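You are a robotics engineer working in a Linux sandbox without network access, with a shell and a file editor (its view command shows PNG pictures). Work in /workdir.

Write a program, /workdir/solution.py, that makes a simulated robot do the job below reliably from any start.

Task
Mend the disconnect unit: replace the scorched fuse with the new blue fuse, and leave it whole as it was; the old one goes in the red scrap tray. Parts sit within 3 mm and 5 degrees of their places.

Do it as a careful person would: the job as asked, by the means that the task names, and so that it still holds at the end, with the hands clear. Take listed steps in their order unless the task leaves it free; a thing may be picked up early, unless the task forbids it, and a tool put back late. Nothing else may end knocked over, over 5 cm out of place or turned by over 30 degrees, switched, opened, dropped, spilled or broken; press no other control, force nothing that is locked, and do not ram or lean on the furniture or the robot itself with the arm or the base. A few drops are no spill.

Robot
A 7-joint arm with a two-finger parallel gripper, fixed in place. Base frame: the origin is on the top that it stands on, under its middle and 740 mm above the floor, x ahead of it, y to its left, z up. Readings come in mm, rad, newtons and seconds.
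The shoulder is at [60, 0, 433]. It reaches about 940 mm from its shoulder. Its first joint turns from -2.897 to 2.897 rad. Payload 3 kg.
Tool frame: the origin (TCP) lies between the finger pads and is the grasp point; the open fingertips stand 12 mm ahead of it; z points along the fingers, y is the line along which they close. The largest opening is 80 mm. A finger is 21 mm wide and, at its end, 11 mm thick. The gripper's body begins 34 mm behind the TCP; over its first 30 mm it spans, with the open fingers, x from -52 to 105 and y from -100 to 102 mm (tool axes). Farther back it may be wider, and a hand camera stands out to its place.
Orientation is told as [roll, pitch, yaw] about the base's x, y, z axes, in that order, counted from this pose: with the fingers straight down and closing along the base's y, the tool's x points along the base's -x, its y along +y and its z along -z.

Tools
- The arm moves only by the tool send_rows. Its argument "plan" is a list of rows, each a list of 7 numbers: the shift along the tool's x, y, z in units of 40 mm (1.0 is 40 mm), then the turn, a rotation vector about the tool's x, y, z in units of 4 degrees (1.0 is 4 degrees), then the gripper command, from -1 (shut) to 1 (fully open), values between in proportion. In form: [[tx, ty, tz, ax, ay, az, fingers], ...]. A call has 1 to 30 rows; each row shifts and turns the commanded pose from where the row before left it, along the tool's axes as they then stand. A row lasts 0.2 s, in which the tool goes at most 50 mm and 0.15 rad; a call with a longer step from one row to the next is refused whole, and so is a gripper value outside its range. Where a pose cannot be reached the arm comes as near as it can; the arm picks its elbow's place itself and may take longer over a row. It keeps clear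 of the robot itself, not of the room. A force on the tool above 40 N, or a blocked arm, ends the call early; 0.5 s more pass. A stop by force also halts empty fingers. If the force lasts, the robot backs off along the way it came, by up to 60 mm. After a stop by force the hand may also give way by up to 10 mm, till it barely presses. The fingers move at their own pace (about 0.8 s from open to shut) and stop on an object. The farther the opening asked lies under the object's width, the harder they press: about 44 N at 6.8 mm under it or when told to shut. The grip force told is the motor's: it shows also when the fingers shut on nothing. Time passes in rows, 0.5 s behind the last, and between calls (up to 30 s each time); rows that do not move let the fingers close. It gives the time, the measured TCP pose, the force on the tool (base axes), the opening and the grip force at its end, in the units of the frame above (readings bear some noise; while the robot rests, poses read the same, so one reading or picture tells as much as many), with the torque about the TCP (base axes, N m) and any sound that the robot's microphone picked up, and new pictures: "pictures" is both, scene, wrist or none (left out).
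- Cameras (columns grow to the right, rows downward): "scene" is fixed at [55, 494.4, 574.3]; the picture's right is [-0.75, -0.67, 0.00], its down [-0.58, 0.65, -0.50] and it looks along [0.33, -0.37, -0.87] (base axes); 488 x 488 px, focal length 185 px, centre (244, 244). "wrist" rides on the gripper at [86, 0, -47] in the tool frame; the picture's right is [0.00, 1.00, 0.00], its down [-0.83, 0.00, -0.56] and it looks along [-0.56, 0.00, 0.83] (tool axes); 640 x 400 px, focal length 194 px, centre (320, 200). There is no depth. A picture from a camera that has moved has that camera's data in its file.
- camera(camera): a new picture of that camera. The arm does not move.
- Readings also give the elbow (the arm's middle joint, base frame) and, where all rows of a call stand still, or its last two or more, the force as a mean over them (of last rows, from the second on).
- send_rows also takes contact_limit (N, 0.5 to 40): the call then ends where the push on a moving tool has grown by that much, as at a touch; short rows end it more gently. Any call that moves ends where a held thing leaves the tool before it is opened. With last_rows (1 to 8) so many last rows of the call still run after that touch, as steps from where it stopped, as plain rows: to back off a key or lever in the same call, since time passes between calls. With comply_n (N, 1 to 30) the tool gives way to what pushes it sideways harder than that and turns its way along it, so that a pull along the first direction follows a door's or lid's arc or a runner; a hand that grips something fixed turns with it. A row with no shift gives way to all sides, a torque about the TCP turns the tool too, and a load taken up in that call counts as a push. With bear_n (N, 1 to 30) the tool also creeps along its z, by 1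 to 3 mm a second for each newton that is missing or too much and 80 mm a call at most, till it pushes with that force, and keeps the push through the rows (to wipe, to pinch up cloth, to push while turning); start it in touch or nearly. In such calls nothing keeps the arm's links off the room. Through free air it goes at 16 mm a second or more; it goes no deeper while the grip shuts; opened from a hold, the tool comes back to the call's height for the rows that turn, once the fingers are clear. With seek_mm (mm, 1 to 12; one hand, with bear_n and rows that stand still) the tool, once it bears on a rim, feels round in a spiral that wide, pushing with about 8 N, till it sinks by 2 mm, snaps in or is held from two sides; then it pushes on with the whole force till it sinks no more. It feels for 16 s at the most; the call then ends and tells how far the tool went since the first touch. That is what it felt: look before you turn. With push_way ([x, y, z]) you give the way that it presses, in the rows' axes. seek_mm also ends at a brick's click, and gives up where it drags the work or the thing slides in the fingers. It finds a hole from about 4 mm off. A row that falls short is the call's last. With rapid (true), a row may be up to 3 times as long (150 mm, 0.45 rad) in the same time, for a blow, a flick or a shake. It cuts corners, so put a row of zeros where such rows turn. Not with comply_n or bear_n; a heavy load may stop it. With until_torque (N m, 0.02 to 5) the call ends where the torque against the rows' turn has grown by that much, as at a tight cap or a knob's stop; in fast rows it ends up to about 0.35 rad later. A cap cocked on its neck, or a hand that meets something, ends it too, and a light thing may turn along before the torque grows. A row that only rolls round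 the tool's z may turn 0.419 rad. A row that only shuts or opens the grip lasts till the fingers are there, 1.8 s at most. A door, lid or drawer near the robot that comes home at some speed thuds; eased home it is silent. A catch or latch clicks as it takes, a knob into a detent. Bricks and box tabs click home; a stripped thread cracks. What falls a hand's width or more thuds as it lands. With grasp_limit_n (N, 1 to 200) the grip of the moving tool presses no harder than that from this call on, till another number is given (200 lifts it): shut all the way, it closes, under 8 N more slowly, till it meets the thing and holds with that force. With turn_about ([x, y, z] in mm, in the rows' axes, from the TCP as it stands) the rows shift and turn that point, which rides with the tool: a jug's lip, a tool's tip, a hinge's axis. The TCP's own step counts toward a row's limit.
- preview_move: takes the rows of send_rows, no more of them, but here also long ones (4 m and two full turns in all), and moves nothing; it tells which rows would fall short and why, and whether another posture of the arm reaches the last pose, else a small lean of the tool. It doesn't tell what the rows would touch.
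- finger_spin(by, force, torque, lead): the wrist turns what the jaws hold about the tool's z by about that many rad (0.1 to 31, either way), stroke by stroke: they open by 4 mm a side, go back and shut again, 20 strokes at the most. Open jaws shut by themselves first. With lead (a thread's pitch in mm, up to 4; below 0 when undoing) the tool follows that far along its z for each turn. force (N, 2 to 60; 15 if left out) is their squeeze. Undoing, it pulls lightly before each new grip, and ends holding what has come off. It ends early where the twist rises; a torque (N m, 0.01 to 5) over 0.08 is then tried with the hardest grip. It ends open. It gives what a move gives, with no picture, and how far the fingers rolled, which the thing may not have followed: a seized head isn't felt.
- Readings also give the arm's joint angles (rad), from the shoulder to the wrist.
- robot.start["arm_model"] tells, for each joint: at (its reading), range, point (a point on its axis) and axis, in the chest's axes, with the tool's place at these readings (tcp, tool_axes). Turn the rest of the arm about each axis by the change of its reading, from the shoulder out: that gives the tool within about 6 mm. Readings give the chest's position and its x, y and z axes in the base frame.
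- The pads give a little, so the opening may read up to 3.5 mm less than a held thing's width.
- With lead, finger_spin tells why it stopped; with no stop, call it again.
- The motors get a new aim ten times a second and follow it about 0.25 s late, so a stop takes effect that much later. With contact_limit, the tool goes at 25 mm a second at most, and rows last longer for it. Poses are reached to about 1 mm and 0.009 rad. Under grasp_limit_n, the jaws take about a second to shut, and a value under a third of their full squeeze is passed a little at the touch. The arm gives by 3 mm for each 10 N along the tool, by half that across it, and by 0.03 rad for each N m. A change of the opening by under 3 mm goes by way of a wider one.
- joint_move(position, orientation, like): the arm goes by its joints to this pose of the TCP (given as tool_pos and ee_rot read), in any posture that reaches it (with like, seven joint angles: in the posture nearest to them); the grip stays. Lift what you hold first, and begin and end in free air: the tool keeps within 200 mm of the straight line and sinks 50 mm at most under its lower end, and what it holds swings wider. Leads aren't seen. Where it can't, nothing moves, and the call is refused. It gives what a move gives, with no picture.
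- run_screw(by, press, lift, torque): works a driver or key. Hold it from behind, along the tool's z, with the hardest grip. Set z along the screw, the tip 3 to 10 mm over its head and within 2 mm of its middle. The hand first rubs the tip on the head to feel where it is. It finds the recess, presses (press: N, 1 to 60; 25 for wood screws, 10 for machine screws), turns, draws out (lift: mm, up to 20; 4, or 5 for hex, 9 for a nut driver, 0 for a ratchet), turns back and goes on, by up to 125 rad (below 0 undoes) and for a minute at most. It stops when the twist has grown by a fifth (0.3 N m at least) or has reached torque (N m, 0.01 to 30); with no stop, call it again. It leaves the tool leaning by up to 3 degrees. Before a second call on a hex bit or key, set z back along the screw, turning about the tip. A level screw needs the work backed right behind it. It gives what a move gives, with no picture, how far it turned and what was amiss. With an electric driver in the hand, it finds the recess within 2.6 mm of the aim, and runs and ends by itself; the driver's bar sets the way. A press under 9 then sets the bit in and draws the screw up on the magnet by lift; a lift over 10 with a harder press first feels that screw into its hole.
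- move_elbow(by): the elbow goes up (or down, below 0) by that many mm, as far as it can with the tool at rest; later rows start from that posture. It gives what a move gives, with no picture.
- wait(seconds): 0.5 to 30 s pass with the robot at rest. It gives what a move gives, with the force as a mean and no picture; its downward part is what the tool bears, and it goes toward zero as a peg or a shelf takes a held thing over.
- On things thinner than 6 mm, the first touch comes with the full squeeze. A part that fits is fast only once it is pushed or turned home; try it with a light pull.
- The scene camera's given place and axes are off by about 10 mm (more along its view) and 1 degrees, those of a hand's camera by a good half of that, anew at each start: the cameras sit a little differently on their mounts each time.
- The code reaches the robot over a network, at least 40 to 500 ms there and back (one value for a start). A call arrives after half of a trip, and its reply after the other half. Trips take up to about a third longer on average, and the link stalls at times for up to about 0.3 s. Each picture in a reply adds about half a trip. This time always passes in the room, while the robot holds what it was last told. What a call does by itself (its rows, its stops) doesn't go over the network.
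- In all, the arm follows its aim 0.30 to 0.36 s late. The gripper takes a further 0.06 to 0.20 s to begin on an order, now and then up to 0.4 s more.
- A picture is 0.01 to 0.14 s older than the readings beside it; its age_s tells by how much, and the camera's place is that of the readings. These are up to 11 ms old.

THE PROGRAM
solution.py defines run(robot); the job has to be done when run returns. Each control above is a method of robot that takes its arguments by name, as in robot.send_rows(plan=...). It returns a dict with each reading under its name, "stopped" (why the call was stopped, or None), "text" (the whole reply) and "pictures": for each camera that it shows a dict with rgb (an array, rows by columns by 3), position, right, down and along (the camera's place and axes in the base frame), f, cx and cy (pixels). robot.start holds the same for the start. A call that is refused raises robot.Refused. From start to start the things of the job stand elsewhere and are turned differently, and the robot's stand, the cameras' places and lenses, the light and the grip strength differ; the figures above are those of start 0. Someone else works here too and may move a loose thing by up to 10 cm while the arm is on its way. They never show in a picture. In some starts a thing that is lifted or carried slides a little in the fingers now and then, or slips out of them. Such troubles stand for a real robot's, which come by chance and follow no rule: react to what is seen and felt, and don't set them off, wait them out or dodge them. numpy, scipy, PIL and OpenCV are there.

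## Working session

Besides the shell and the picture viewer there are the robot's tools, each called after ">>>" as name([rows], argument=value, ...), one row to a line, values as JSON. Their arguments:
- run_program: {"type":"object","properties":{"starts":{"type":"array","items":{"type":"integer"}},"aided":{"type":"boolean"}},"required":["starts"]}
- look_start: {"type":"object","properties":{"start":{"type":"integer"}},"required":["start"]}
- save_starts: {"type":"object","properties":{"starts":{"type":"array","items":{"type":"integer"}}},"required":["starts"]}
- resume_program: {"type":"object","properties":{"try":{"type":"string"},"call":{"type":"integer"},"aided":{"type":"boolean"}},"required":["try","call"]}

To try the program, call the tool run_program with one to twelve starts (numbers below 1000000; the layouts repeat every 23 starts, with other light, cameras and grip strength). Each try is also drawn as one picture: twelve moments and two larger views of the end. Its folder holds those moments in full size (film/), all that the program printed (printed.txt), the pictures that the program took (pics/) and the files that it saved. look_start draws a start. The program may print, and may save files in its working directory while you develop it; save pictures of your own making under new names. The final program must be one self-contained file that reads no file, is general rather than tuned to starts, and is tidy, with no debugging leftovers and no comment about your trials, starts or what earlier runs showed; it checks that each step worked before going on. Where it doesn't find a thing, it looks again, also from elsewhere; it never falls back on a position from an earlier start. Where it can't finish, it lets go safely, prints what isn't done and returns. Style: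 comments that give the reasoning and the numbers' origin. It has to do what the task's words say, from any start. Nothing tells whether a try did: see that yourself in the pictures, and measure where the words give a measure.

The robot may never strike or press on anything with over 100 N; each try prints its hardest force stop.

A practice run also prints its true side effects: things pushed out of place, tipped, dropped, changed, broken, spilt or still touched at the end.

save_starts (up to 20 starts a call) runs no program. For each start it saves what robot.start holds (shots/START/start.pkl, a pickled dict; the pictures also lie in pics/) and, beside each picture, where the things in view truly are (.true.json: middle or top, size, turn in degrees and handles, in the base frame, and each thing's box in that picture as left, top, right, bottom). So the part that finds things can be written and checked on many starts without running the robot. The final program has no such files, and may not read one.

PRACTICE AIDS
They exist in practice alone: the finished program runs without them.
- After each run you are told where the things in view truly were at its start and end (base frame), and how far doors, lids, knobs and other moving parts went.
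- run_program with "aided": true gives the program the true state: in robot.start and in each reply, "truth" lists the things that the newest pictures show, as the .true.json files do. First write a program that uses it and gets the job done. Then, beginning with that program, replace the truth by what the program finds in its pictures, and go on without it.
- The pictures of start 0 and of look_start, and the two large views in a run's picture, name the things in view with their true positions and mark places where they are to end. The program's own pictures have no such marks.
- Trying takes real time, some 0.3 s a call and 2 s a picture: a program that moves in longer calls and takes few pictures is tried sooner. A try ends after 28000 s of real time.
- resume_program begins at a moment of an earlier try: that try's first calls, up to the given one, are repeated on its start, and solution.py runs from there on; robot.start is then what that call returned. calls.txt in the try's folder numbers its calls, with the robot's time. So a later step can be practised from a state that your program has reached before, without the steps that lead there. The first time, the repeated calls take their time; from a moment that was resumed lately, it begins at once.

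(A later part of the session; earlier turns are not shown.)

View /workdir/my/m1.png

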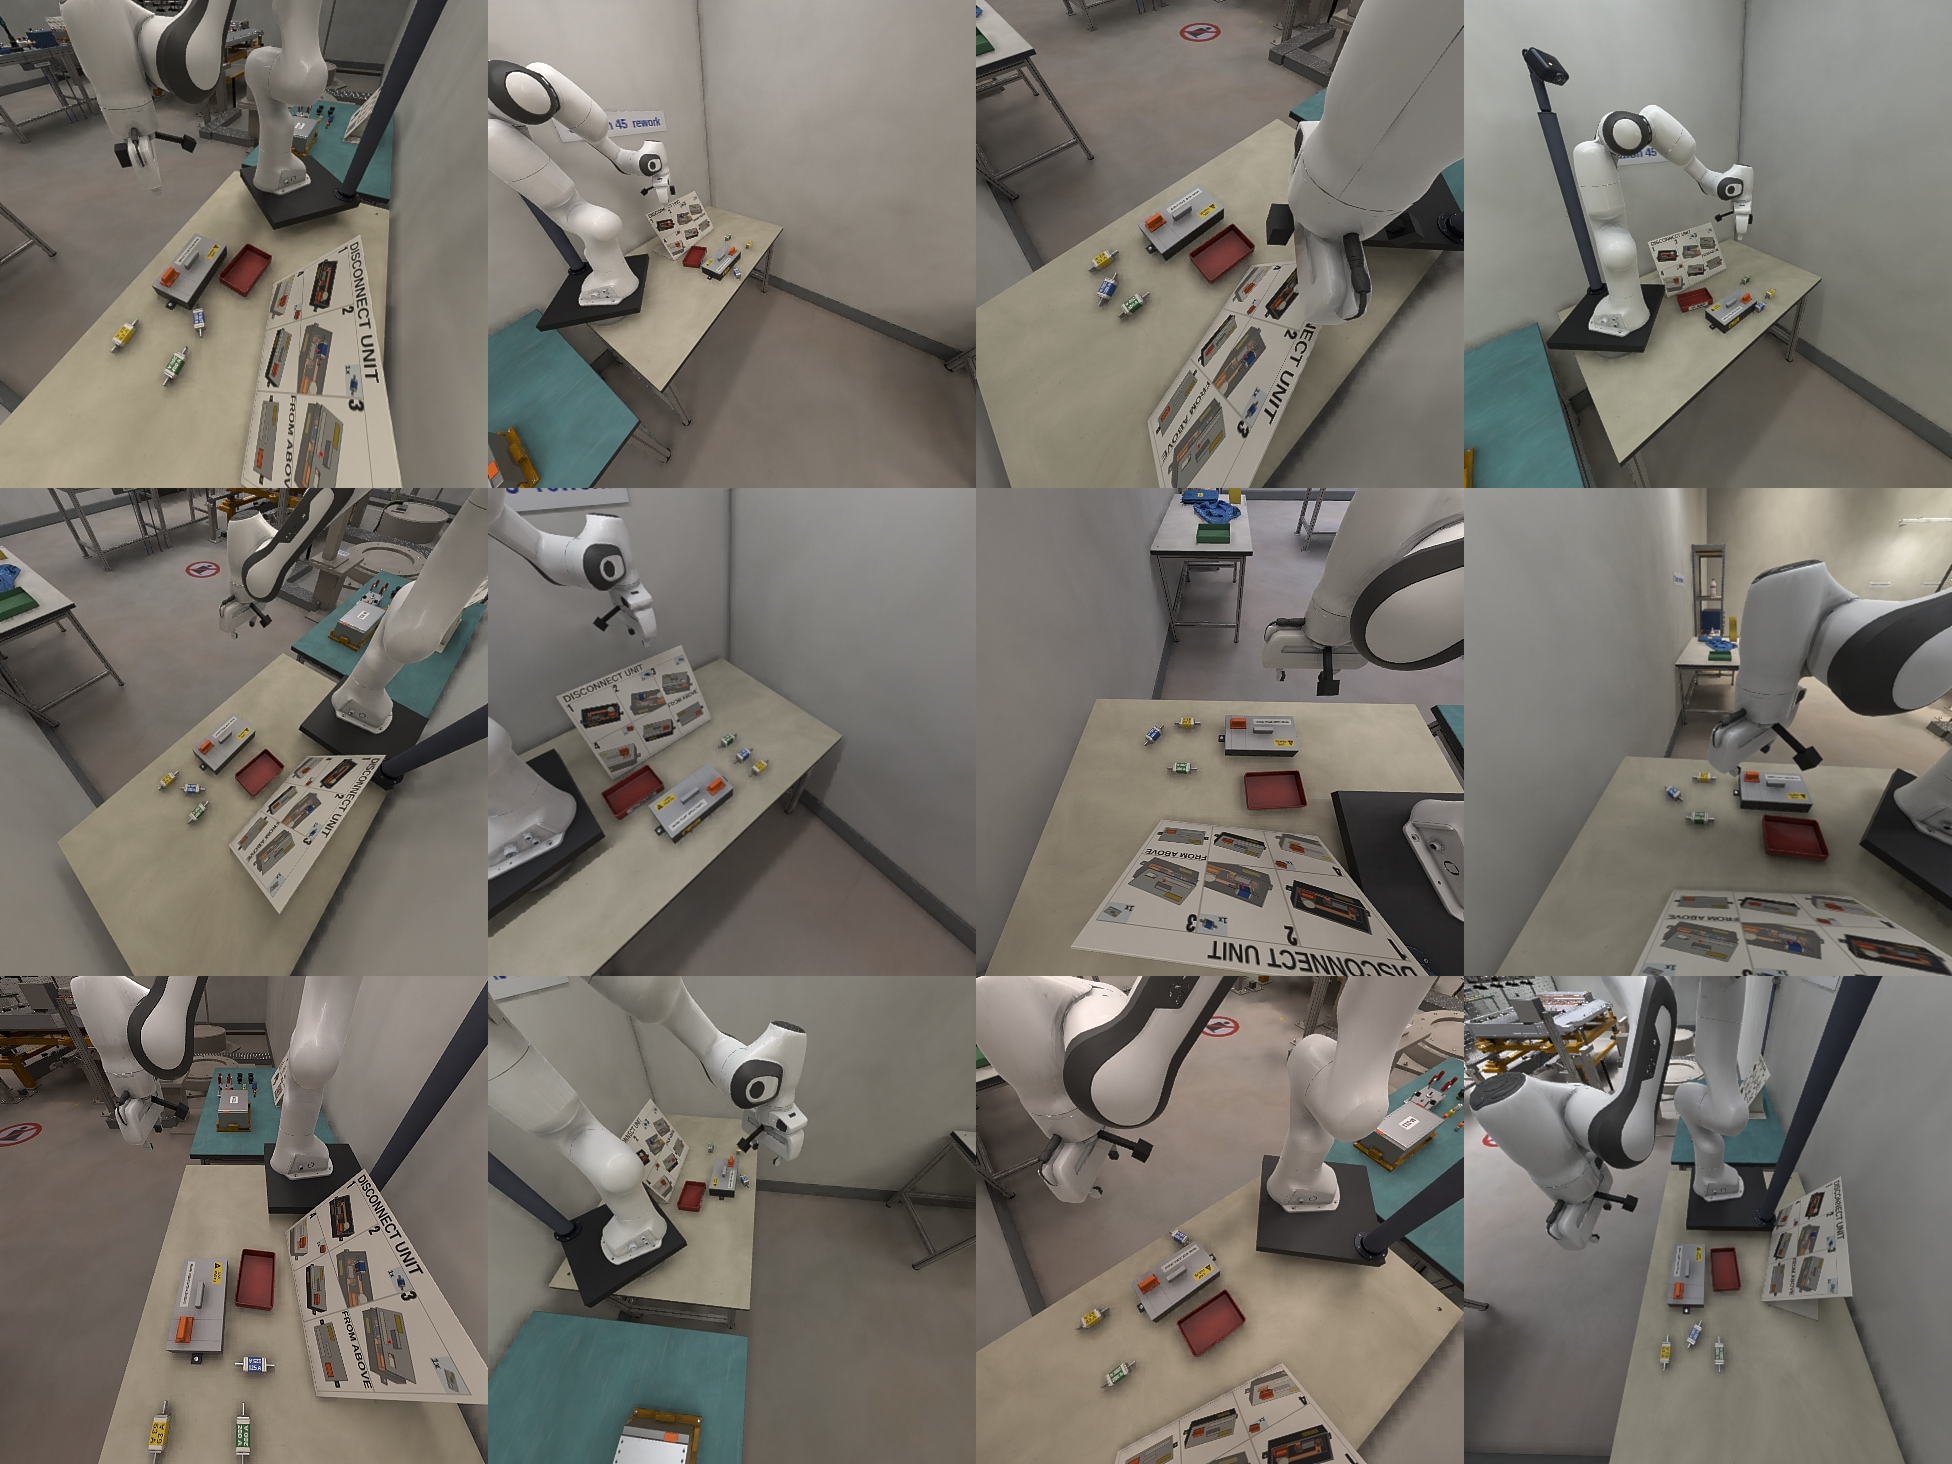

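```bash
cd /workdir; python3 -c "
import pickle,json,numpy as np
for s in range(23):
    T={}
    for ss in (s,s+23):
        if ss>39: continue
        for c in ('scene','wrist'):
            for x in json.load(open(f'shots/{ss}/pics/000_{c}.true.json'))['things']:
                T[x['name']]=(np.array(x.get('centre',x.get('top'))[:2]),x['yaw'])
    c,y=T['grey lid']; a=np.radians(y); R=np.array([[np.cos(a),np.sin(a)],[-np.sin(a),np.cos(a)]])
    print(s,c,y,' | '.join(f'{n[:6]} {np.round(R@(p-c)).astype(int)} {yy-y:.0f}' for n,(p,yy) in sorted(T.items()) if n not in('grey lid','orange service plug')), 'base', np.round(R@(-c)))
"
mkdir -p dev; cat > dev/lib0.py <<'EOF'
import numpy as np, cv2, pickle
from scipy.spatial.transform import Rotation as Rot
R0 = np.diag([-1., 1., -1.])
def Rz(a): return Rot.from_euler('z', a).as_matrix()
def down(yaw, pitch=0.):
    return Rz(yaw) @ Rot.from_euler('y', pitch).as_matrix() @ R0
class Arm:
    def __init__(s, robot):
        s.robot = robot; s.take(robot.start); s.grip = 1.0 if s.r['width']>78 else -1; s.n=0
    def take(s, r):
        s.r = r; s.p = np.array(r['tool_pos'], float)
        s.R = Rot.from_euler('xyz', r['ee_rot']).as_matrix() @ R0
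        return r
    def rows(s, p0, Ra, p1, Rb, grip, step=40., turn=0.13):
        rv = Rot.from_matrix(Ra.T @ Rb).as_rotvec()
        n = int(max(1, np.ceil(np.linalg.norm(p1-p0)/step), np.ceil(np.linalg.norm(rv)/turn)))
        out = []
        for i in range(n):
            Ri = Ra @ Rot.from_rotvec(rv*i/n).as_matrix()
            out.append([*(Ri.T @ (p1-p0)/n/40), *(np.degrees(rv)/n/4), grip])
        return out
    def go(s, p, R=None, grip=None, step=40., still=0, pic=None, **kw):
        if grip is not None: s.grip = grip
        p = np.array(p, float); R = s.R if R is None else R
        rows = s.rows(s.p, s.R, p, R, s.grip, step) + [[0]*6+[s.grip]]*still
        while rows:
            part, rows = rows[:30], rows[30:]
            k = dict(kw)
            if pic and not rows: k['pictures'] = pic
            r = s.take(s.robot.send_rows(plan=[[float(x) for x in q] for q in part], **k))
            if r['stopped']: break
        e = Rot.from_matrix(s.R.T @ R).as_rotvec()
        print('go', np.round(p,1), 'err', np.round(s.p-p,1), np.round(np.degrees(e),2), 'F', r['ft_force'], 'M', r['moment'], 'w', r['width'], r['grasp_force'], 't', r['time'], 'STOP' if r['stopped'] else '', r['stopped'] or '', extra(r))
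        return r
    def hold(s, grip, n=5, **kw):
        s.grip = grip
        r = s.take(s.robot.send_rows(plan=[[0]*6+[grip]]*n, **kw))
        print('hold', s.p, 'F', r['ft_force'], 'M', r['moment'], 'w', r['width'], r['grasp_force'], r['stopped'] or '', extra(r))
        return r
    def snap(s, name, cam='wrist'):
        r = s.robot.camera(camera=cam)
        pic = r['pictures'][cam]
        pickle.dump(dict(pic=pic, p=s.p, R=s.R, truth=r.get('truth')), open(f'{name}.pkl','wb'))
        return r
def extra(r):
    known=('time','tool_pos','ee_rot','ft_force','moment','width','grasp_force','joint angles','elbow','chest','pictures','truth')
    return ' | '.join(l for l in r['text'].split('\n') if not l.startswith(known))
def opening(w): return w/40.-1
EOF
cat > dev/e1.py <<'EOF'
def run(robot):
    a = Arm(robot)
    print(robot.start.keys()); print(robot.start.get('truth'))
    a.go([442, -60, 380], down(np.pi/2))
    a.go([442, -20, 200], down(np.pi/2, -0.35), still=2); r=a.snap('leaf1'); print(r['text'], r.keys())
    a.go([340, 10, 160], down(np.pi/2, -0.35), still=2); a.snap('leaf2')
    a.go([540, 10, 160], down(np.pi/2, -0.35), still=2); a.snap('leaf3')
    a.go([380, -180, 250], down(np.pi/2), still=2); a.snap('u1')
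    a.go([380, -180, 130], down(np.pi/2), still=2); a.snap('u2')
    a.go([450, -205, 110], down(np.pi/2), still=2); a.snap('u3')
    a.go([450, -205, 110], down(0), still=2); a.snap('u4')
    a.go([380, -180, 130], down(0), still=2); a.snap('u5')
    a.go([380, -180, 130], down(-np.pi/2), still=2); a.snap('u6')
    a.go([616, -157, 130], down(0), still=2); a.snap('f1')
    a.go([616, -157, 60], down(0), still=2); a.snap('f2')
    a.go([616, -157, 60], down(np.pi/2), still=2); a.snap('f3')
    a.go([616, -157, 200], down(np.pi/2), still=2)
EOF
cat dev/lib0.py dev/e1.py > solution.py
```

```text
0 [130. 380.] 90.0 blue f [192  33] -207 | red sc [-27 134] 5 | yellow [240 -50] 0 base [-380.  130.]
1 [431. 247.] 45.0 blue f [ 98 179] -143 | leafle [-116  376] -5 | red sc [-138  127] 1 base [-479.  130.]
2 [431. 247.] 45.0 blue f [250  30] 2 | green  [240 110] 0 | leafle [-83 367] -1 | red sc [-30 161] -20 | yellow [240 -49] 0 base [-479.  130.]
3 [230. 480.] 90.0 blue f [235  35] -93 | green  [240 110] 0 | leafle [ 17 374] 13 | red sc [-106  147] 8 base [-480.  230.]
4 [467.  71.] 45.0 blue f [ 95 192] -58 | green  [240 110] 0 | leafle [127 373] 2 | red sc [-47 188] -2 | yellow [240 -50] 0 base [-380.  280.]
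5 [361. 318.] 45.0 blue f [138 183] -111 | green  [240 110] 0 | leafle [ 37 382] -11 | red sc [ -5 166] -6 | yellow [240 -49] 0 base [-480.   30.]
6 [431. 177.] 45.0 blue f [ 87 170] -86 | green  [240 110] 0 | red sc [-139  146] -12 | yellow [240 -50] 0 base [-430.  180.]
7 [467. 212.] 45.0 blue f [ 64 161] -68 | red sc [-119  160] -3 | yellow [240 -50] 0 base [-480.  180.]
8 [502. 177.] 45.0 blue f [135 165] -98 | green  [240 110] 0 | leafle [132 412] -8 | red sc [-35 205] -11 | yellow [240 -50] 0 base [-480.  230.]
9 [230. 480.] 90.0 blue f [ 105 -104] -17 | green  [240 110] 0 | leafle [111 348] 2 | red sc [-50 169] -3 base [-480.  230.]
10 [180. 480.] 90.0 blue f [156 -81] -257 | green  [240 110] 0 | leafle [-42 337] 2 | red sc [-64 139] -6 base [-480.  180.]
11 [467.  71.] 45.0 blue f [ 98 127] 124 | red sc [-107  173] -16 base [-380.  280.]
12 [431. 247.] 45.0 blue f [126 102] -142 | green  [240 110] 0 | red sc [-75 147] -9 | yellow [240 -49] 0 base [-479.  130.]
13 [537. 141.] 45.0 blue f [ -26 -114] -128 | green  [240 110] 0 | leafle [ 88 363] 1 | red sc [-37 168] 21 | yellow [241 -50] 0 base [-479.  280.]
14 [537. 141.] 45.0 blue f [271  30] 31 | green  [240 110] 0 | leafle [120 373] 14 | red sc [-21 151] -3 | yellow [241 -50] 0 base [-479.  280.]
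15 [467. 141.] 45.0 blue f [118 -74] -3 | green  [240 110] 0 | leafle [ 54 379] -2 | red sc [-76 177] -19 | yellow [240 -49] 0 base [-430.  231.]
16 [330. 430.] 90.0 blue f [202  37] -231 | leafle [ 36 354] -2 | red sc [ -2 173] -6 base [-430.  330.]
17 [ 380. -180.] 0.0 blue f [236  23] -1 | leafle [ 62 339] 0 | red sc [-115  152] 0 base [-380.  180.]
18 [330. 380.] 90.0 blue f [347  -2] 57 | green  [240 110] 0 | leafle [ 80 363] -4 | red sc [-31 168] 4 | yellow [240 -50] 0 base [-380.  330.]
19 [396. 212.] 45.0 blue f [342  25] -214 | green  [240 110] 0 | leafle [ 72 373] 2 | red sc [-31 147] -3 | yellow [240 -50] 0 base [-430.  130.]
20 [330. 480.] 90.0 blue f [131 134] -91 | red sc [-70 142] -7 base [-480.  330.]
21 [502. 106.] 45.0 blue f [  -3 -100] 31 | red sc [-135  136] -2 base [-430.  280.]
22 [361. 318.] 45.0 blue f [ -80 -111] -68 | red sc [-13 151] -4 | yellow [240 -50] 0 base [-480.   30.]
```

>>> run_program(starts=[17], aided=true)

```text
start 17: the program ran to its end; ended at 45 s after 26 calls; force stops 0; side effects: none; picture: runs/004_start17/film.png
truly, at the start (base frame, mm): blue fuse middle [616.0, -157.0, 15.0], turned -1.0 degrees; grey lid middle [380.0, -180.0, 61.0], turned 0.0 degrees; orange service plug middle [450.0, -205.0, 63.0], turned 0.0 degrees; red scrap tray top [265.0, -28.0, 4.0], turned 0.0 degrees; leaflet middle [442.0, 159.0, 133.0], turned 0.0 degrees
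truly, at the end (base frame, mm): blue fuse middle [616.0, -157.0, 15.0], turned -1.0 degrees; grey lid middle [380.0, -180.0, 61.0], turned 0.0 degrees; orange service plug middle [450.0, -205.0, 63.0], turned 0.0 degrees; red scrap tray top [265.0, -28.0, 4.0], turned 0.0 degrees; yellow fuse middle [620.0, -230.0, 15.0], turned 0.0 degrees; green fuse middle [620.0, -70.0, 15.0], turned 0.0 degrees; leaflet middle [442.0, 159.0, 133.0], turned 0.0 degrees; red scrap tray middle [265.0, -28.0, 18.0], turned 0.0 degrees
 -0.03] w 80.1 0.1 t 8.4   mean force: [-0.83, 0.03, -0.35] | joints allow a turn about the tool's z of: [4.712, -0.873]
go [540.  10. 160.] err [ 0.1 -1.4 -0.7] [ 0.1  -0.06 -0.2 ] F [-0.1, 0.5, 0.6] M [0.03, -0.03, 0.01] w 80.1 0.0 t 11.6   mean force: [0.71, 0.27, 0.02] | joints allow a turn about the tool's z of: [4.538, -1.222]
go [ 380. -180.  250.] err [-0.8  0.5 -0.8] [-0.4 -0.  -0.1] F [0.6, 0.6, 0.0] M [0.01, 0.01, -0.02] w 80.1 0.1 t 14.9   mean force: [-0.53, -0.53, 0.32] | joints allow a turn about the tool's z of: [4.014, -2.269]
go [ 380. -180.  130.] err [ 0.5 -1.5  0.2] [-0.11  0.11  0.3 ] F [0.2, 0.2, -0.1] M [0.01, 0.0, -0.03] w 80.1 0.0 t 17.9   mean force: [0.28, 0.25, -0.5] | joints allow a turn about the tool's z of: [5.061, -2.443]
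go [ 450. -205.  110.] err [-0.6  0.3 -1. ] [ 0.4  -0.11 -0.1 ] F [0.2, 0.6, 0.1] M [-0.03, 0.01, 0.0] w 80.1 0.1 t 20.1   mean force: [1.09, -0.2, -0.21] | joints allow a turn about the tool's z of: [5.061, -2.443]
go [ 450. -205.  110.] err [-0.2  0.7  1.4] [ 0.11  0.11 -0.11] F [0.0, 0.2, -0.6] M [0.01, 0.0, 0.01] w 80.1 0.0 t 24.5   mean force: [-0.02, -0.19, -0.07] | joints allow a turn about the tool's z of: [3.491, -4.014]
go [ 380. -180.  130.] err [0.3 0.  0.4] [ 0.11  0.11 -0.11] F [-0.6, -1.2, -0.5] M [0.0, -0.02, 0.02] w 80.1 0.0 t 26.8   mean force: [-0.8, 0.37, 0.3] | joints allow a turn about the tool's z of: [3.491, -4.014]
go [ 380. -180.  130.] err [-0.1 -0.4 -0.3] [-0.23  0.17  0.22] F [-0.3, 0.4, 0.3] M [-0.05, -0.01, 0.04] w 80.1 0.0 t 31.2   mean force: [0.33, -0.02, -0.09] | joints allow a turn about the tool's z of: [1.92, -5.585]
go [ 616. -157.  130.] err [0.1 0.8 0.9] [0.   0.   0.11] F [-0.1, -0.1, 0.1] M [-0.03, 0.01, -0.01] w 80.1 0.0 t 35.6   mean force: [0.44, 0.13, -0.23] | joints allow a turn about the tool's z of: [2.967, -4.014]
go [ 616. -157.   60.] err [ 0.2 -0.5 -0.4] [0.   0.   0.11] F [0.3, 0.1, 0.2] M [0.01, 0.03, 0.0] w 80.1 0.0 t 37.9   mean force: [0.51, 0.06, -0.64] | joints allow a turn about the tool's z of: [2.967, -4.014]
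go [ 616. -157.   60.] err [-0.2 -0.4 -0.8] [-0.11 -0.29 -0.22] F [-0.2, -0.5, -0.9] M [-0.01, -0.05, 0.01] w 80.1 0.1 t 42.3   mean force: [0.3, -0.06, 0.11] | joints allow a turn about the tool's z of: [4.538, -2.443]
go [ 616. -157.  200.] err [ 0.1 -1.1 -0.6] [ 0.23  0.06 -0.22] F [0.7, -0.3, -0.7] M [-0.02, -0.01, 0.03] w 80.1 0.1 t 44.9   mean force: [-0.22, -0.04, 0.62] | joints allow a turn about the tool's z of: [4.538, -2.443]
```

```bash
cd /workdir; ls -R runs/004_start17 | head -70; head -c 4000 runs/004_start17/printed.txt; cat runs/004_start17/calls.txt | cut -c1-200 | head
```

```text
runs/004_start17:
calls.txt
f1.pkl
f2.pkl
f3.pkl
film
film.png
leaf1.pkl
leaf2.pkl
leaf3.pkl
pics
printed.txt
solution.py
u1.pkl
u2.pkl
u3.pkl
u4.pkl
u5.pkl
u6.pkl

runs/004_start17/film:
00_0s.png
01_6s.png
02_6s.png
03_12s.png
04_18s.png
05_25s.png
06_25s.png
07_31s.png
08_38s.png
09_45s.png
10_45s.png
11_45s.png

runs/004_start17/pics:
000_scene.json
000_scene.png
000_wrist.json
000_wrist.png
004_wrist.json
004_wrist.png
006_wrist.json
006_wrist.png
009_wrist.json
009_wrist.png
011_wrist.json
011_wrist.png
014_wrist.json
014_wrist.png
016_wrist.json
016_wrist.png
019_wrist.json
019_wrist.png
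021_wrist.json
021_wrist.png
024_wrist.json
024_wrist.png
026_wrist.json
026_wrist.png
029_wrist.json
029_wrist.png
031_wrist.json
031_wrist.png
dict_keys(['stopped', 'text', 'time', 'tool_pos', 'ee_rot', 'ft_force', 'moment', 'width', 'grasp_force', 'joint angles', 'elbow', 'chest position', 'chest axes', 'truth', 'pictures', 'arm_model'])
[{'name': 'blue fuse', 'centre': [616.0, -157.0, 15.0], 'size': [90.0, 26.0, 30.0], 'yaw': -1.0, 'tilt': 0, 'foot_top_z': [0.0, 30.0]}, {'name': 'grey lid', 'centre': [380.0, -180.0, 61.0], 'size': [220.0, 120.0, 34.0], 'yaw': 0.0, 'tilt': 0, 'foot_top_z': [44.0, 78.0]}, {'name': 'orange service plug', 'centre': [450.0, -205.0, 63.0], 'size': [52.0, 32.0, 46.0], 'yaw': 0.0, 'tilt': 0, 'foot_top_z': [40.0, 86.0]}, {'name': 'red scrap tray', 'top': [265.0, -28.0, 4.0], 'size': [150.0, 90.0], 'yaw': 0.0}, {'name': 'leaflet', 'centre': [442.0, 159.0, 133.0], 'size': [420.0, 193.0, 265.0], 'yaw': 0.0, 'tilt': 0, 'foot_top_z': [0.0, 265.0]}]
go [442. -60. 380.] err [-0.3 -0.2 -0.9] [0.   0.29 0.01] F [-0.4, -0.1, 0.1] M [-0.01, 0.0, -0.03] w 80.1 0.1 t 3.5   joints allow a turn about the tool's z of: [4.538, -2.793]
go [442. -20. 200.] err [1.2 0.1 1.1] [ 0.08 -0.34 -0.26] F [-0.8, -0.2, 0.1] M [0.04, 0.01, 0.02] w 80.1 0.0 t 5.9   mean force: [0.15, 0.36, -0.49] | joints allow a turn about the tool's z of: [4.712, -1.222]
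taken dict_keys(['stopped', 'text', 'taken', 'truth', 'pictures'])
go [340.  10. 160.] err [-0.2 -0.3 -0.5] [-0.07  0.06  0.28] F [0.6, -0.4, 0.0] M [-0.01, 0.0, -0.03] w 80.1 0.1 t 8.4   mean force: [-0.83, 0.03, -0.35] | joints allow a turn about the tool's z of: [4.712, -0.873]
go [540.  10. 160.] err [ 0.1 -1.4 -0.7] [ 0.1  -0.06 -0.2 ] F [-0.1, 0.5, 0.6] M [0.03, -0.03, 0.01] w 80.1 0.0 t 11.6   mean force: [0.71, 0.27, 0.02] | joints allow a turn about the tool's z of: [4.538, -1.222]
go [ 380. -180.  250.] err [-0.8  0.5 -0.8] [-0.4 -0.  -0.1] F [0.6, 0.6, 0.0] M [0.01, 0.01, -0.02] w 80.1 0.1 t 14.9   mean force: [-0.53, -0.53, 0.32] | joints allow a turn about the tool's z of: [4.014, -2.269]
go [ 380. -180.  130.] err [ 0.5 -1.5  0.2] [-0.11  0.11  0.3 ] F [0.2, 0.2, -0.1] M [0.01, 0.0, -0.03] w 80.1 0.0 t 17.9   mean force: [0.28, 0.25, -0.5] | joints allow a turn about the tool's z of: [5.061, -2.443]
go [ 450. -205.  110.] err [-0.6  0.3 -1. ] [ 0.4  -0.11 -0.1 ] F [0.2, 0.6, 0.1] M [-0.03, 0.01, 0.0] w 80.1 0.1 t 20.1   mean force: [1.09, -0.2, -0.21] | joints allow a turn about the tool's z of: [5.061, -2.443]
go [ 450. -205.  110.] err [-0.2  0.7  1.4] [ 0.11  0.11 -0.11] F [0.0, 0.2, -0.6] M [0.01, 0.0, 0.01] w 80.1 0.0 t 24.5   mean force: [-0.02, -0.19, -0.07] | joints allow a turn about the tool's z of: [3.491, -4.014]
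go [ 380. -180.  130.] err [0.3 0.  0.4] [ 0.11  0.11 -0.11] F [-0.6, -1.2, -0.5] M [0.0, -0.02, 0.02] w 80.1 0.0 t 26.8   mean force: [-0.8, 0.37, 0.3] | joints allow a turn about the tool's z of: [3.491, -4.014]
go [ 380. -180.  130.] err [-0.1 -0.4 -0.3] [-0.23  0.17  0.22] F [-0.3, 0.4, 0.3] M [-0.05, -0.01, 0.04] w 80.1 0.0 t 31.2   mean force: [0.33, -0.02, -0.09] | joints allow a turn about the tool's z of: [1.92, -5.585]
go [ 616. -157.  130.] err [0.1 0.8 0.9] [0.   0.   0.11] F [-0.1, -0.1, 0.1] M [-0.03, 0.01, -0.01] w 80.1 0.0 t 35.6   mean force: [0.44, 0.13, -0.23] | joints allow a turn about the tool's z of: [2.967, -4.014]
go [ 616. -157.   60.] err [ 0.2 -0.5 -0.4] [0.   0.   0.11] F [0.3, 0.1, 0.2] M [0.01, 0.03, 0.0] w 80.1 0.0 t 37.9   mean force: [0.51, 0.06, -0.64] | joints allow a turn about the tool's z of: [2.967, -4.014]
go [ 616. -157.   60.] err [-0.2 -0.4 -0.8] [-0.11 -0.29 -0.22] F [-0.2, -0.5, -0.9] M [-0.01, -0.05, 0.01] w 80.1 0.1 t 42.3   mean force: [0.3, -0.06, 0.11] | joints allow a turn about the tool's z of: [4.538, -2.443]
go [ 616. -157.  200.] err [ 0.1 -1.1 -0.6] [ 0.23  0.06 -0.22] F [0.7, -0.3, -0.7] M [-0.02, -0.01, 0.03] w 80.1 0.1 t 44.9   mean force: [-0.22, -0.04, 0.62] | joints allow a turn about the tool's z of: [4.538, -2.443]
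1 3.5 s send_rows
2 5.9 s send_rows
3 6.2 s camera
4 8.4 s send_rows
5 8.7 s camera
6 11.6 s send_rows
7 11.9 s camera
8 14.9 s send_rows
9 15.2 s camera
10 17.9 s send_rows
```

```bash
cd /workdir; cat > dev/show.py <<'EOF'
import sys,pickle,cv2,numpy as np
# usage: show.py out scale cols file[:x0,y0,x1,y1] ...
out,sc,cols=sys.argv[1],float(sys.argv[2]),int(sys.argv[3])
ims=[]
for a in sys.argv[4:]:
    f,*c=a.split(':')
    im=pickle.load(open(f,'rb'))['pic']['rgb'][...,::-1] if f.endswith('pkl') else cv2.imread(f)
    if c:
        x0,y0,x1,y1=map(int,c[0].split(',')); im=im[y0:y1,x0:x1]
    im=cv2.resize(im,None,fx=sc,fy=sc,interpolation=cv2.INTER_CUBIC)
    cv2.putText(im,'/'.join(f.split('/')[-3:]).replace('runs/',''),(3,12),0,0.45,(0,255,255),1)
    ims.append(im)
h=max(i.shape[0] for i in ims); w=max(i.shape[1] for i in ims)
M=np.zeros((h*((len(ims)+cols-1)//cols),w*cols,3),np.uint8)
for k,i in enumerate(ims): M[k//cols*h:k//cols*h+i.shape[0],k%cols*w:k%cols*w+i.shape[1]]=i
cv2.imwrite(out,M)
EOF
R=runs/004_start17; python3 dev/show.py my/a.png 2.2 1 $R/leaf2.pkl:100,0,640,330 $R/leaf3.pkl:0,0,540,330; python3 dev/show.py my/b.png 1.3 2 $R/u{1,2,3,4,5,6}.pkl
```

```text
(no output)
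```

View /workdir/my/a.png

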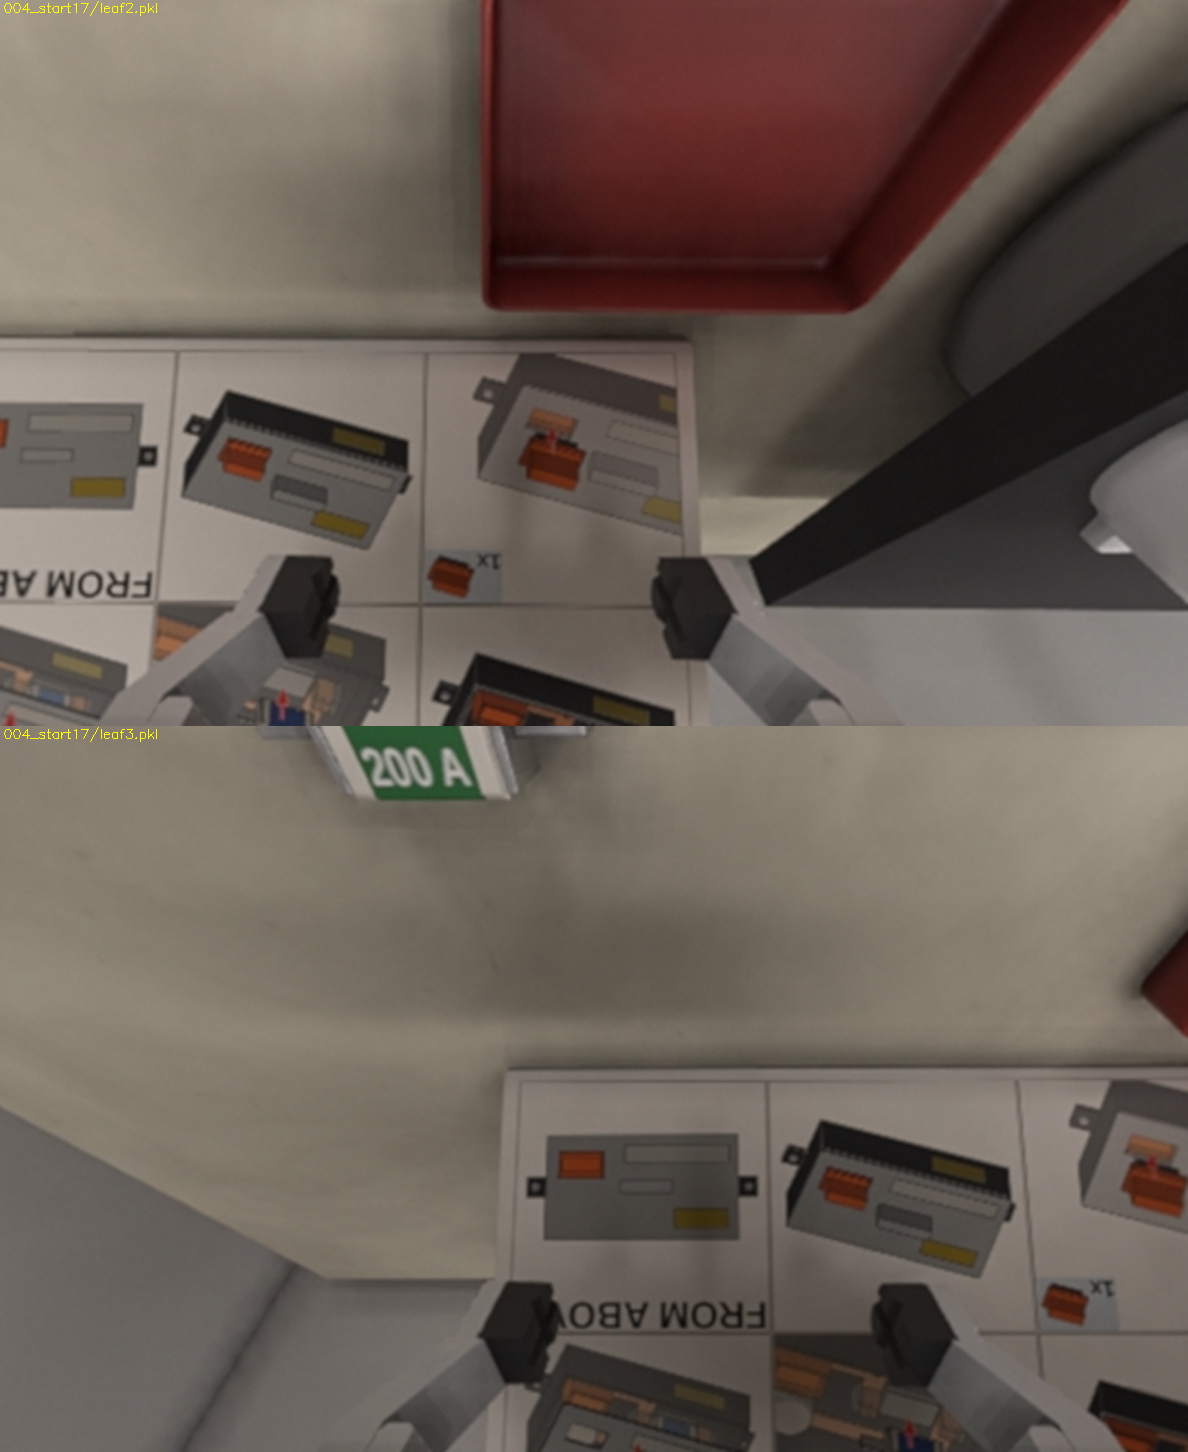

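View /workdir/my/b.png

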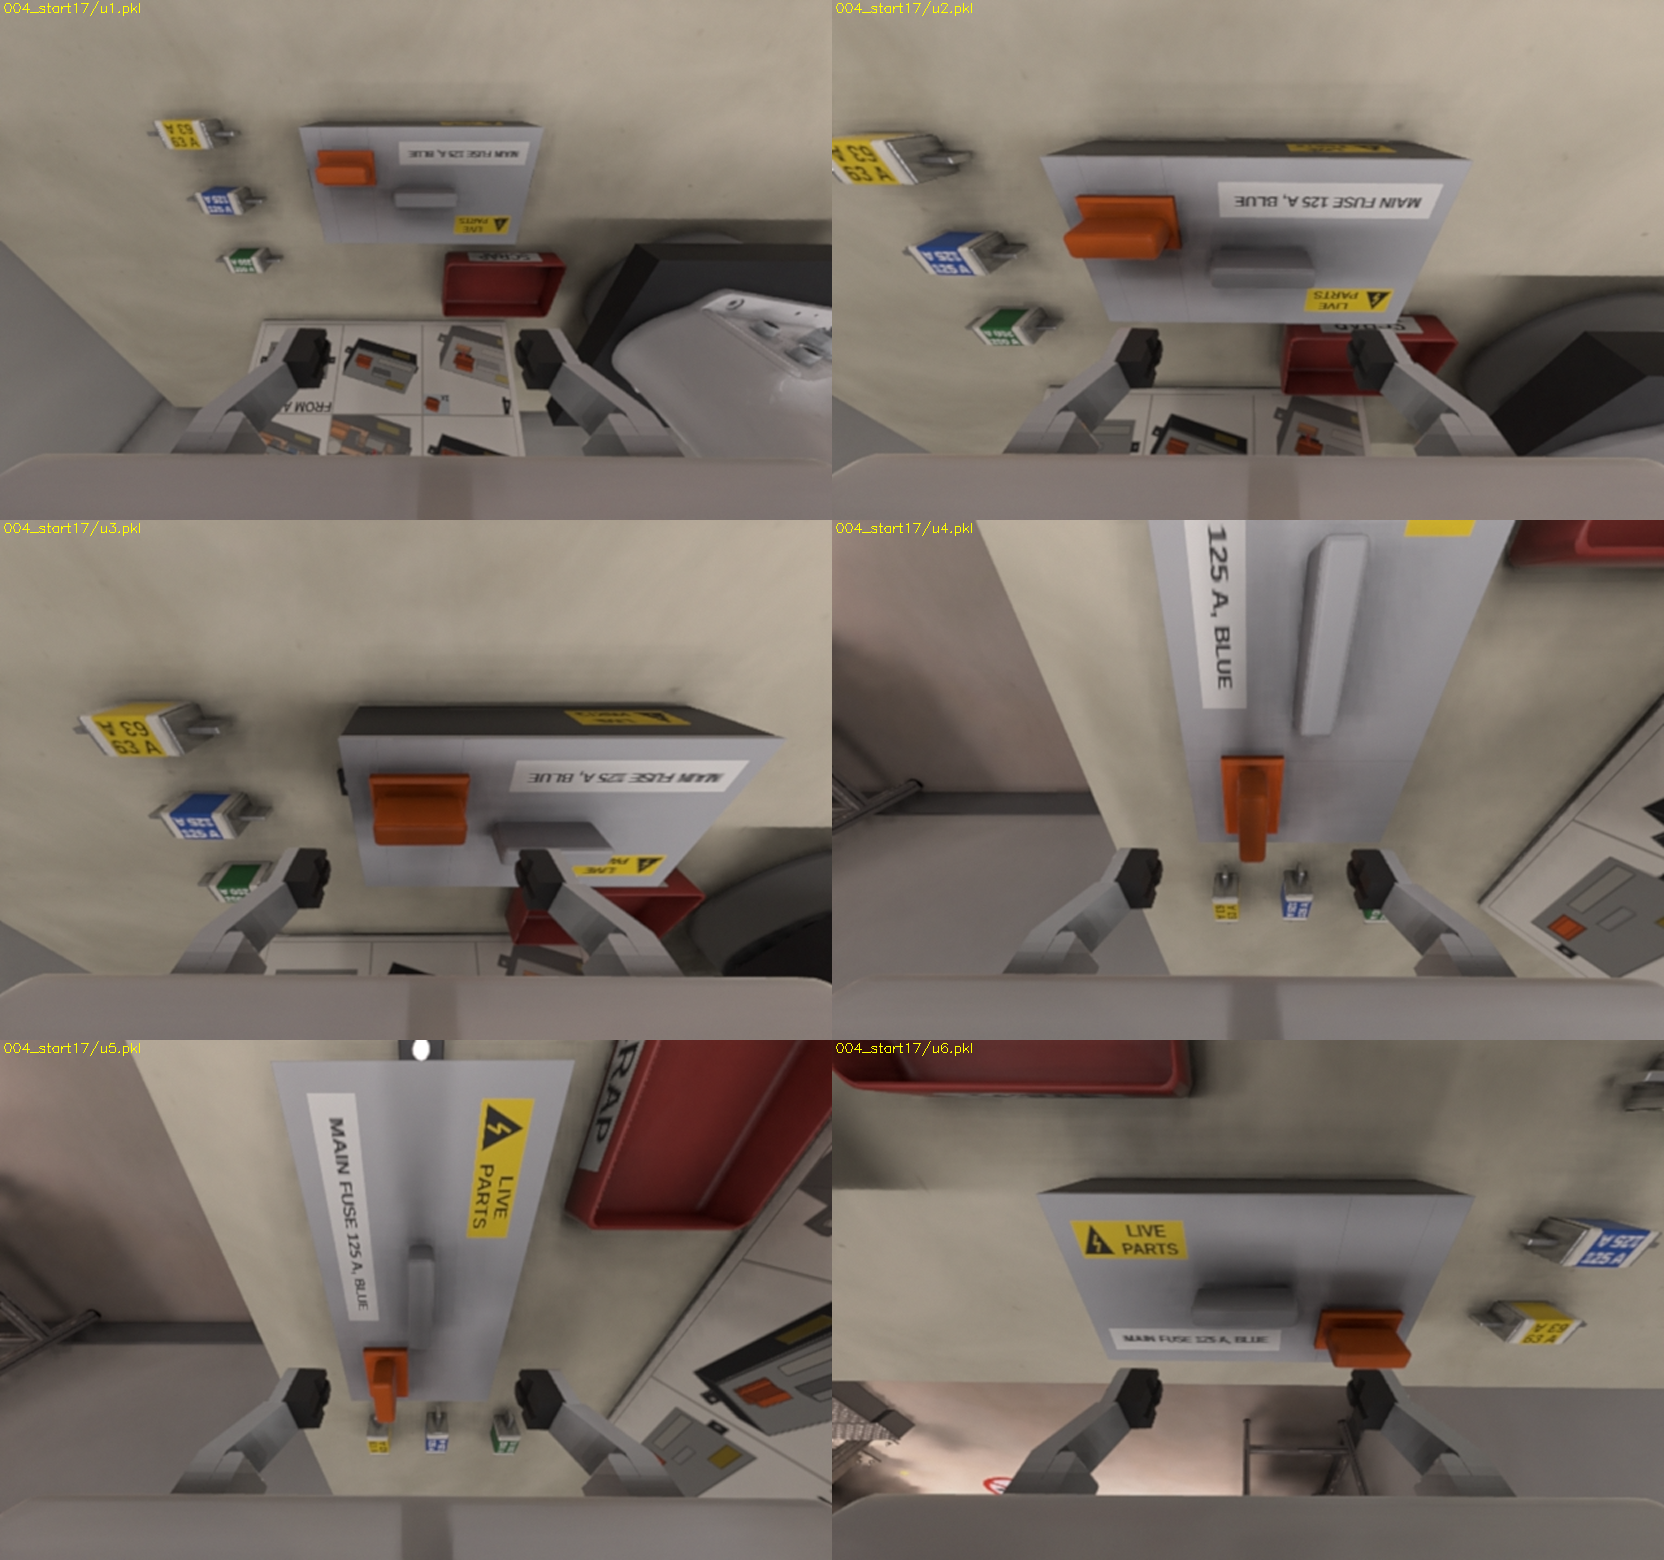

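```bash
cd /workdir; cat > dev/geo.py <<'EOF'
import pickle,numpy as np,cv2
def load(f): return pickle.load(open(f,'rb'))
def proj(c,P):
    d=np.asarray(P,float)-c['position']; z=d@c['along']
    return np.stack([c['cx']+c['f']*(d@c['right'])/z, c['cy']+c['f']*(d@c['down'])/z],-1)
def ray(c,u,v): return c['along']+c['right']*(u-c['cx'])/c['f']+c['down']*(v-c['cy'])/c['f']
def onz(c,u,v,z):
    d=ray(c,u,v); return c['position']+d*(z-c['position'][2])/d[2]
def tri(obs):
    A=np.zeros((3,3));b=np.zeros(3)
    for c,u,v in obs:
        d=ray(c,u,v);d=d/np.linalg.norm(d);M=np.eye(3)-np.outer(d,d);A+=M;b+=M@c['position']
    P=np.linalg.solve(A,b); return P,[np.round(proj(c,P)-(u,v),1) for c,u,v in obs]
def rect(c,o,ex,ey,xr,yr,s,grid=10):
    xs=np.arange(xr[0],xr[1],1/s); ys=np.arange(yr[1],yr[0],-1/s)
    X,Y=np.meshgrid(xs,ys); P=np.array(o)+X[...,None]*np.array(ex)+Y[...,None]*np.array(ey)
    uv=(proj(c,P)-0.5).astype(np.float32)
    im=cv2.remap(np.ascontiguousarray(c['rgb'][...,::-1]),uv[...,0],uv[...,1],cv2.INTER_CUBIC)
    if grid:
        for x in range(int(np.ceil(xr[0]/grid)*grid),int(xr[1]),grid):
            for y in range(int(np.ceil(yr[0]/grid)*grid),int(yr[1]),grid):
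                cv2.circle(im,(int((x-xr[0])*s),int((yr[1]-y)*s)),1,(0,255,0) if x and y else (255,0,0),-1)
            if x%(2*grid)==0: cv2.putText(im,str(x),(int((x-xr[0])*s)-8,10),0,0.35,(0,255,255),1)
        for y in range(int(np.ceil(yr[0]/grid)*grid),int(yr[1]),grid):
            if y%(2*grid)==0: cv2.putText(im,str(y),(0,int((yr[1]-y)*s)+3),0,0.35,(0,255,255),1)
    return im
EOF
python3 -c "
import sys;sys.path.insert(0,'dev')
from geo import *
R='runs/004_start17/'
C={k:load(R+k+'.pkl')['pic'] for k in ['u1','u2','u3','u4','u5','u6']}
s=1.3
def o(k,x,y):
    i=int(k[1])-1; return (C[k],(x-832*(i%2))/s,(y-520*(i//2))/s)
print('lid corner +,-',tri([o('u2',1041,157),o('u3',339,737),o('u4',1198,841),o('u6',1416,1361)]))
print('lid corner -,-',tri([o('u2',1471,159),o('u3',785,738),o('u5',272,1061),o('u6',1109,1359)]))
print('lid corner -,+',tri([o('u1',517,244),o('u5',575,1060),o('u6',1038,1193)]))
print('flange -,-',tri([o('u2',1174,196),o('u3',470,774),o('u4',1222,757)]))
for k in C:
    d=load(R+k+'.pkl'); c=d['pic']; print(np.round(d['R'].T@(c['position']-d['p']),2), np.round(d['R'].T@c['along'],4),np.round(d['R'].T@c['right'],4))
ims=[rect(C[k],(380,-180,z),(1,0,0),(0,1,0),(-130,130),(-75,75),3.5) for k,z in [('u2',52),('u5',52),('u2',78),('u5',78),('u3',86),('u4',86)]]
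cv2.imwrite('my/a.png',np.vstack([np.hstack(ims[i:i+2]) for i in (0,2,4)]))
"; python3 dev/show.py my/b.png 1.4 2 runs/004_start17/f{1,2,3}.pkl runs/004_start17/leaf1.pkl
```

```text
lid corner +,- (array([ 490.81323792, -236.26383969,   45.06935454]), [array([-10.2,   2.1]), array([-8.5,  4.3]), array([0.6, 1.2]), array([-15.4,  -3.3])])
lid corner -,- (array([ 271.97087246, -237.88368091,   46.91930548]), [array([-4.3,  0.9]), array([-3.6,  1.2]), array([-7.4, -0.5]), array([-2.9, -0.5])])
lid corner -,+ (array([ 271.07972846, -119.96389548,   48.60972219]), [array([-4.1, -1.1]), array([-1.6, -3.4]), array([-10.6,  -1.4])])
flange -,- (array([ 421.04703454, -218.42352606,   48.7826331 ]), [array([-2.7,  1.1]), array([-1.5,  2.1]), array([-2.9, -4.7])])
[ 85.2    0.51 -48.2 ] [-0.5619  0.0011  0.8272] [ 9.e-04  1.e+00 -7.e-04]
[ 85.     0.75 -48.27] [-0.5611  0.002   0.8278] [ 0.0011  1.     -0.0018]
[ 85.3    0.88 -48.22] [-0.5615  0.001   0.8274] [ 1.4e-03  1.0e+00 -3.0e-04]
[ 86.5    0.32 -48.07] [-5.609e-01  4.000e-04  8.279e-01] [1.1e-03 1.0e+00 3.0e-04]
[ 86.5    0.72 -48.37] [-5.608e-01 -1.000e-04  8.278e-01] [7.e-04 1.e+00 6.e-04]
[ 86.26  -0.57 -48.36] [-5.637e-01  4.000e-04  8.260e-01] [5.e-04 1.e+00 1.e-04]
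```

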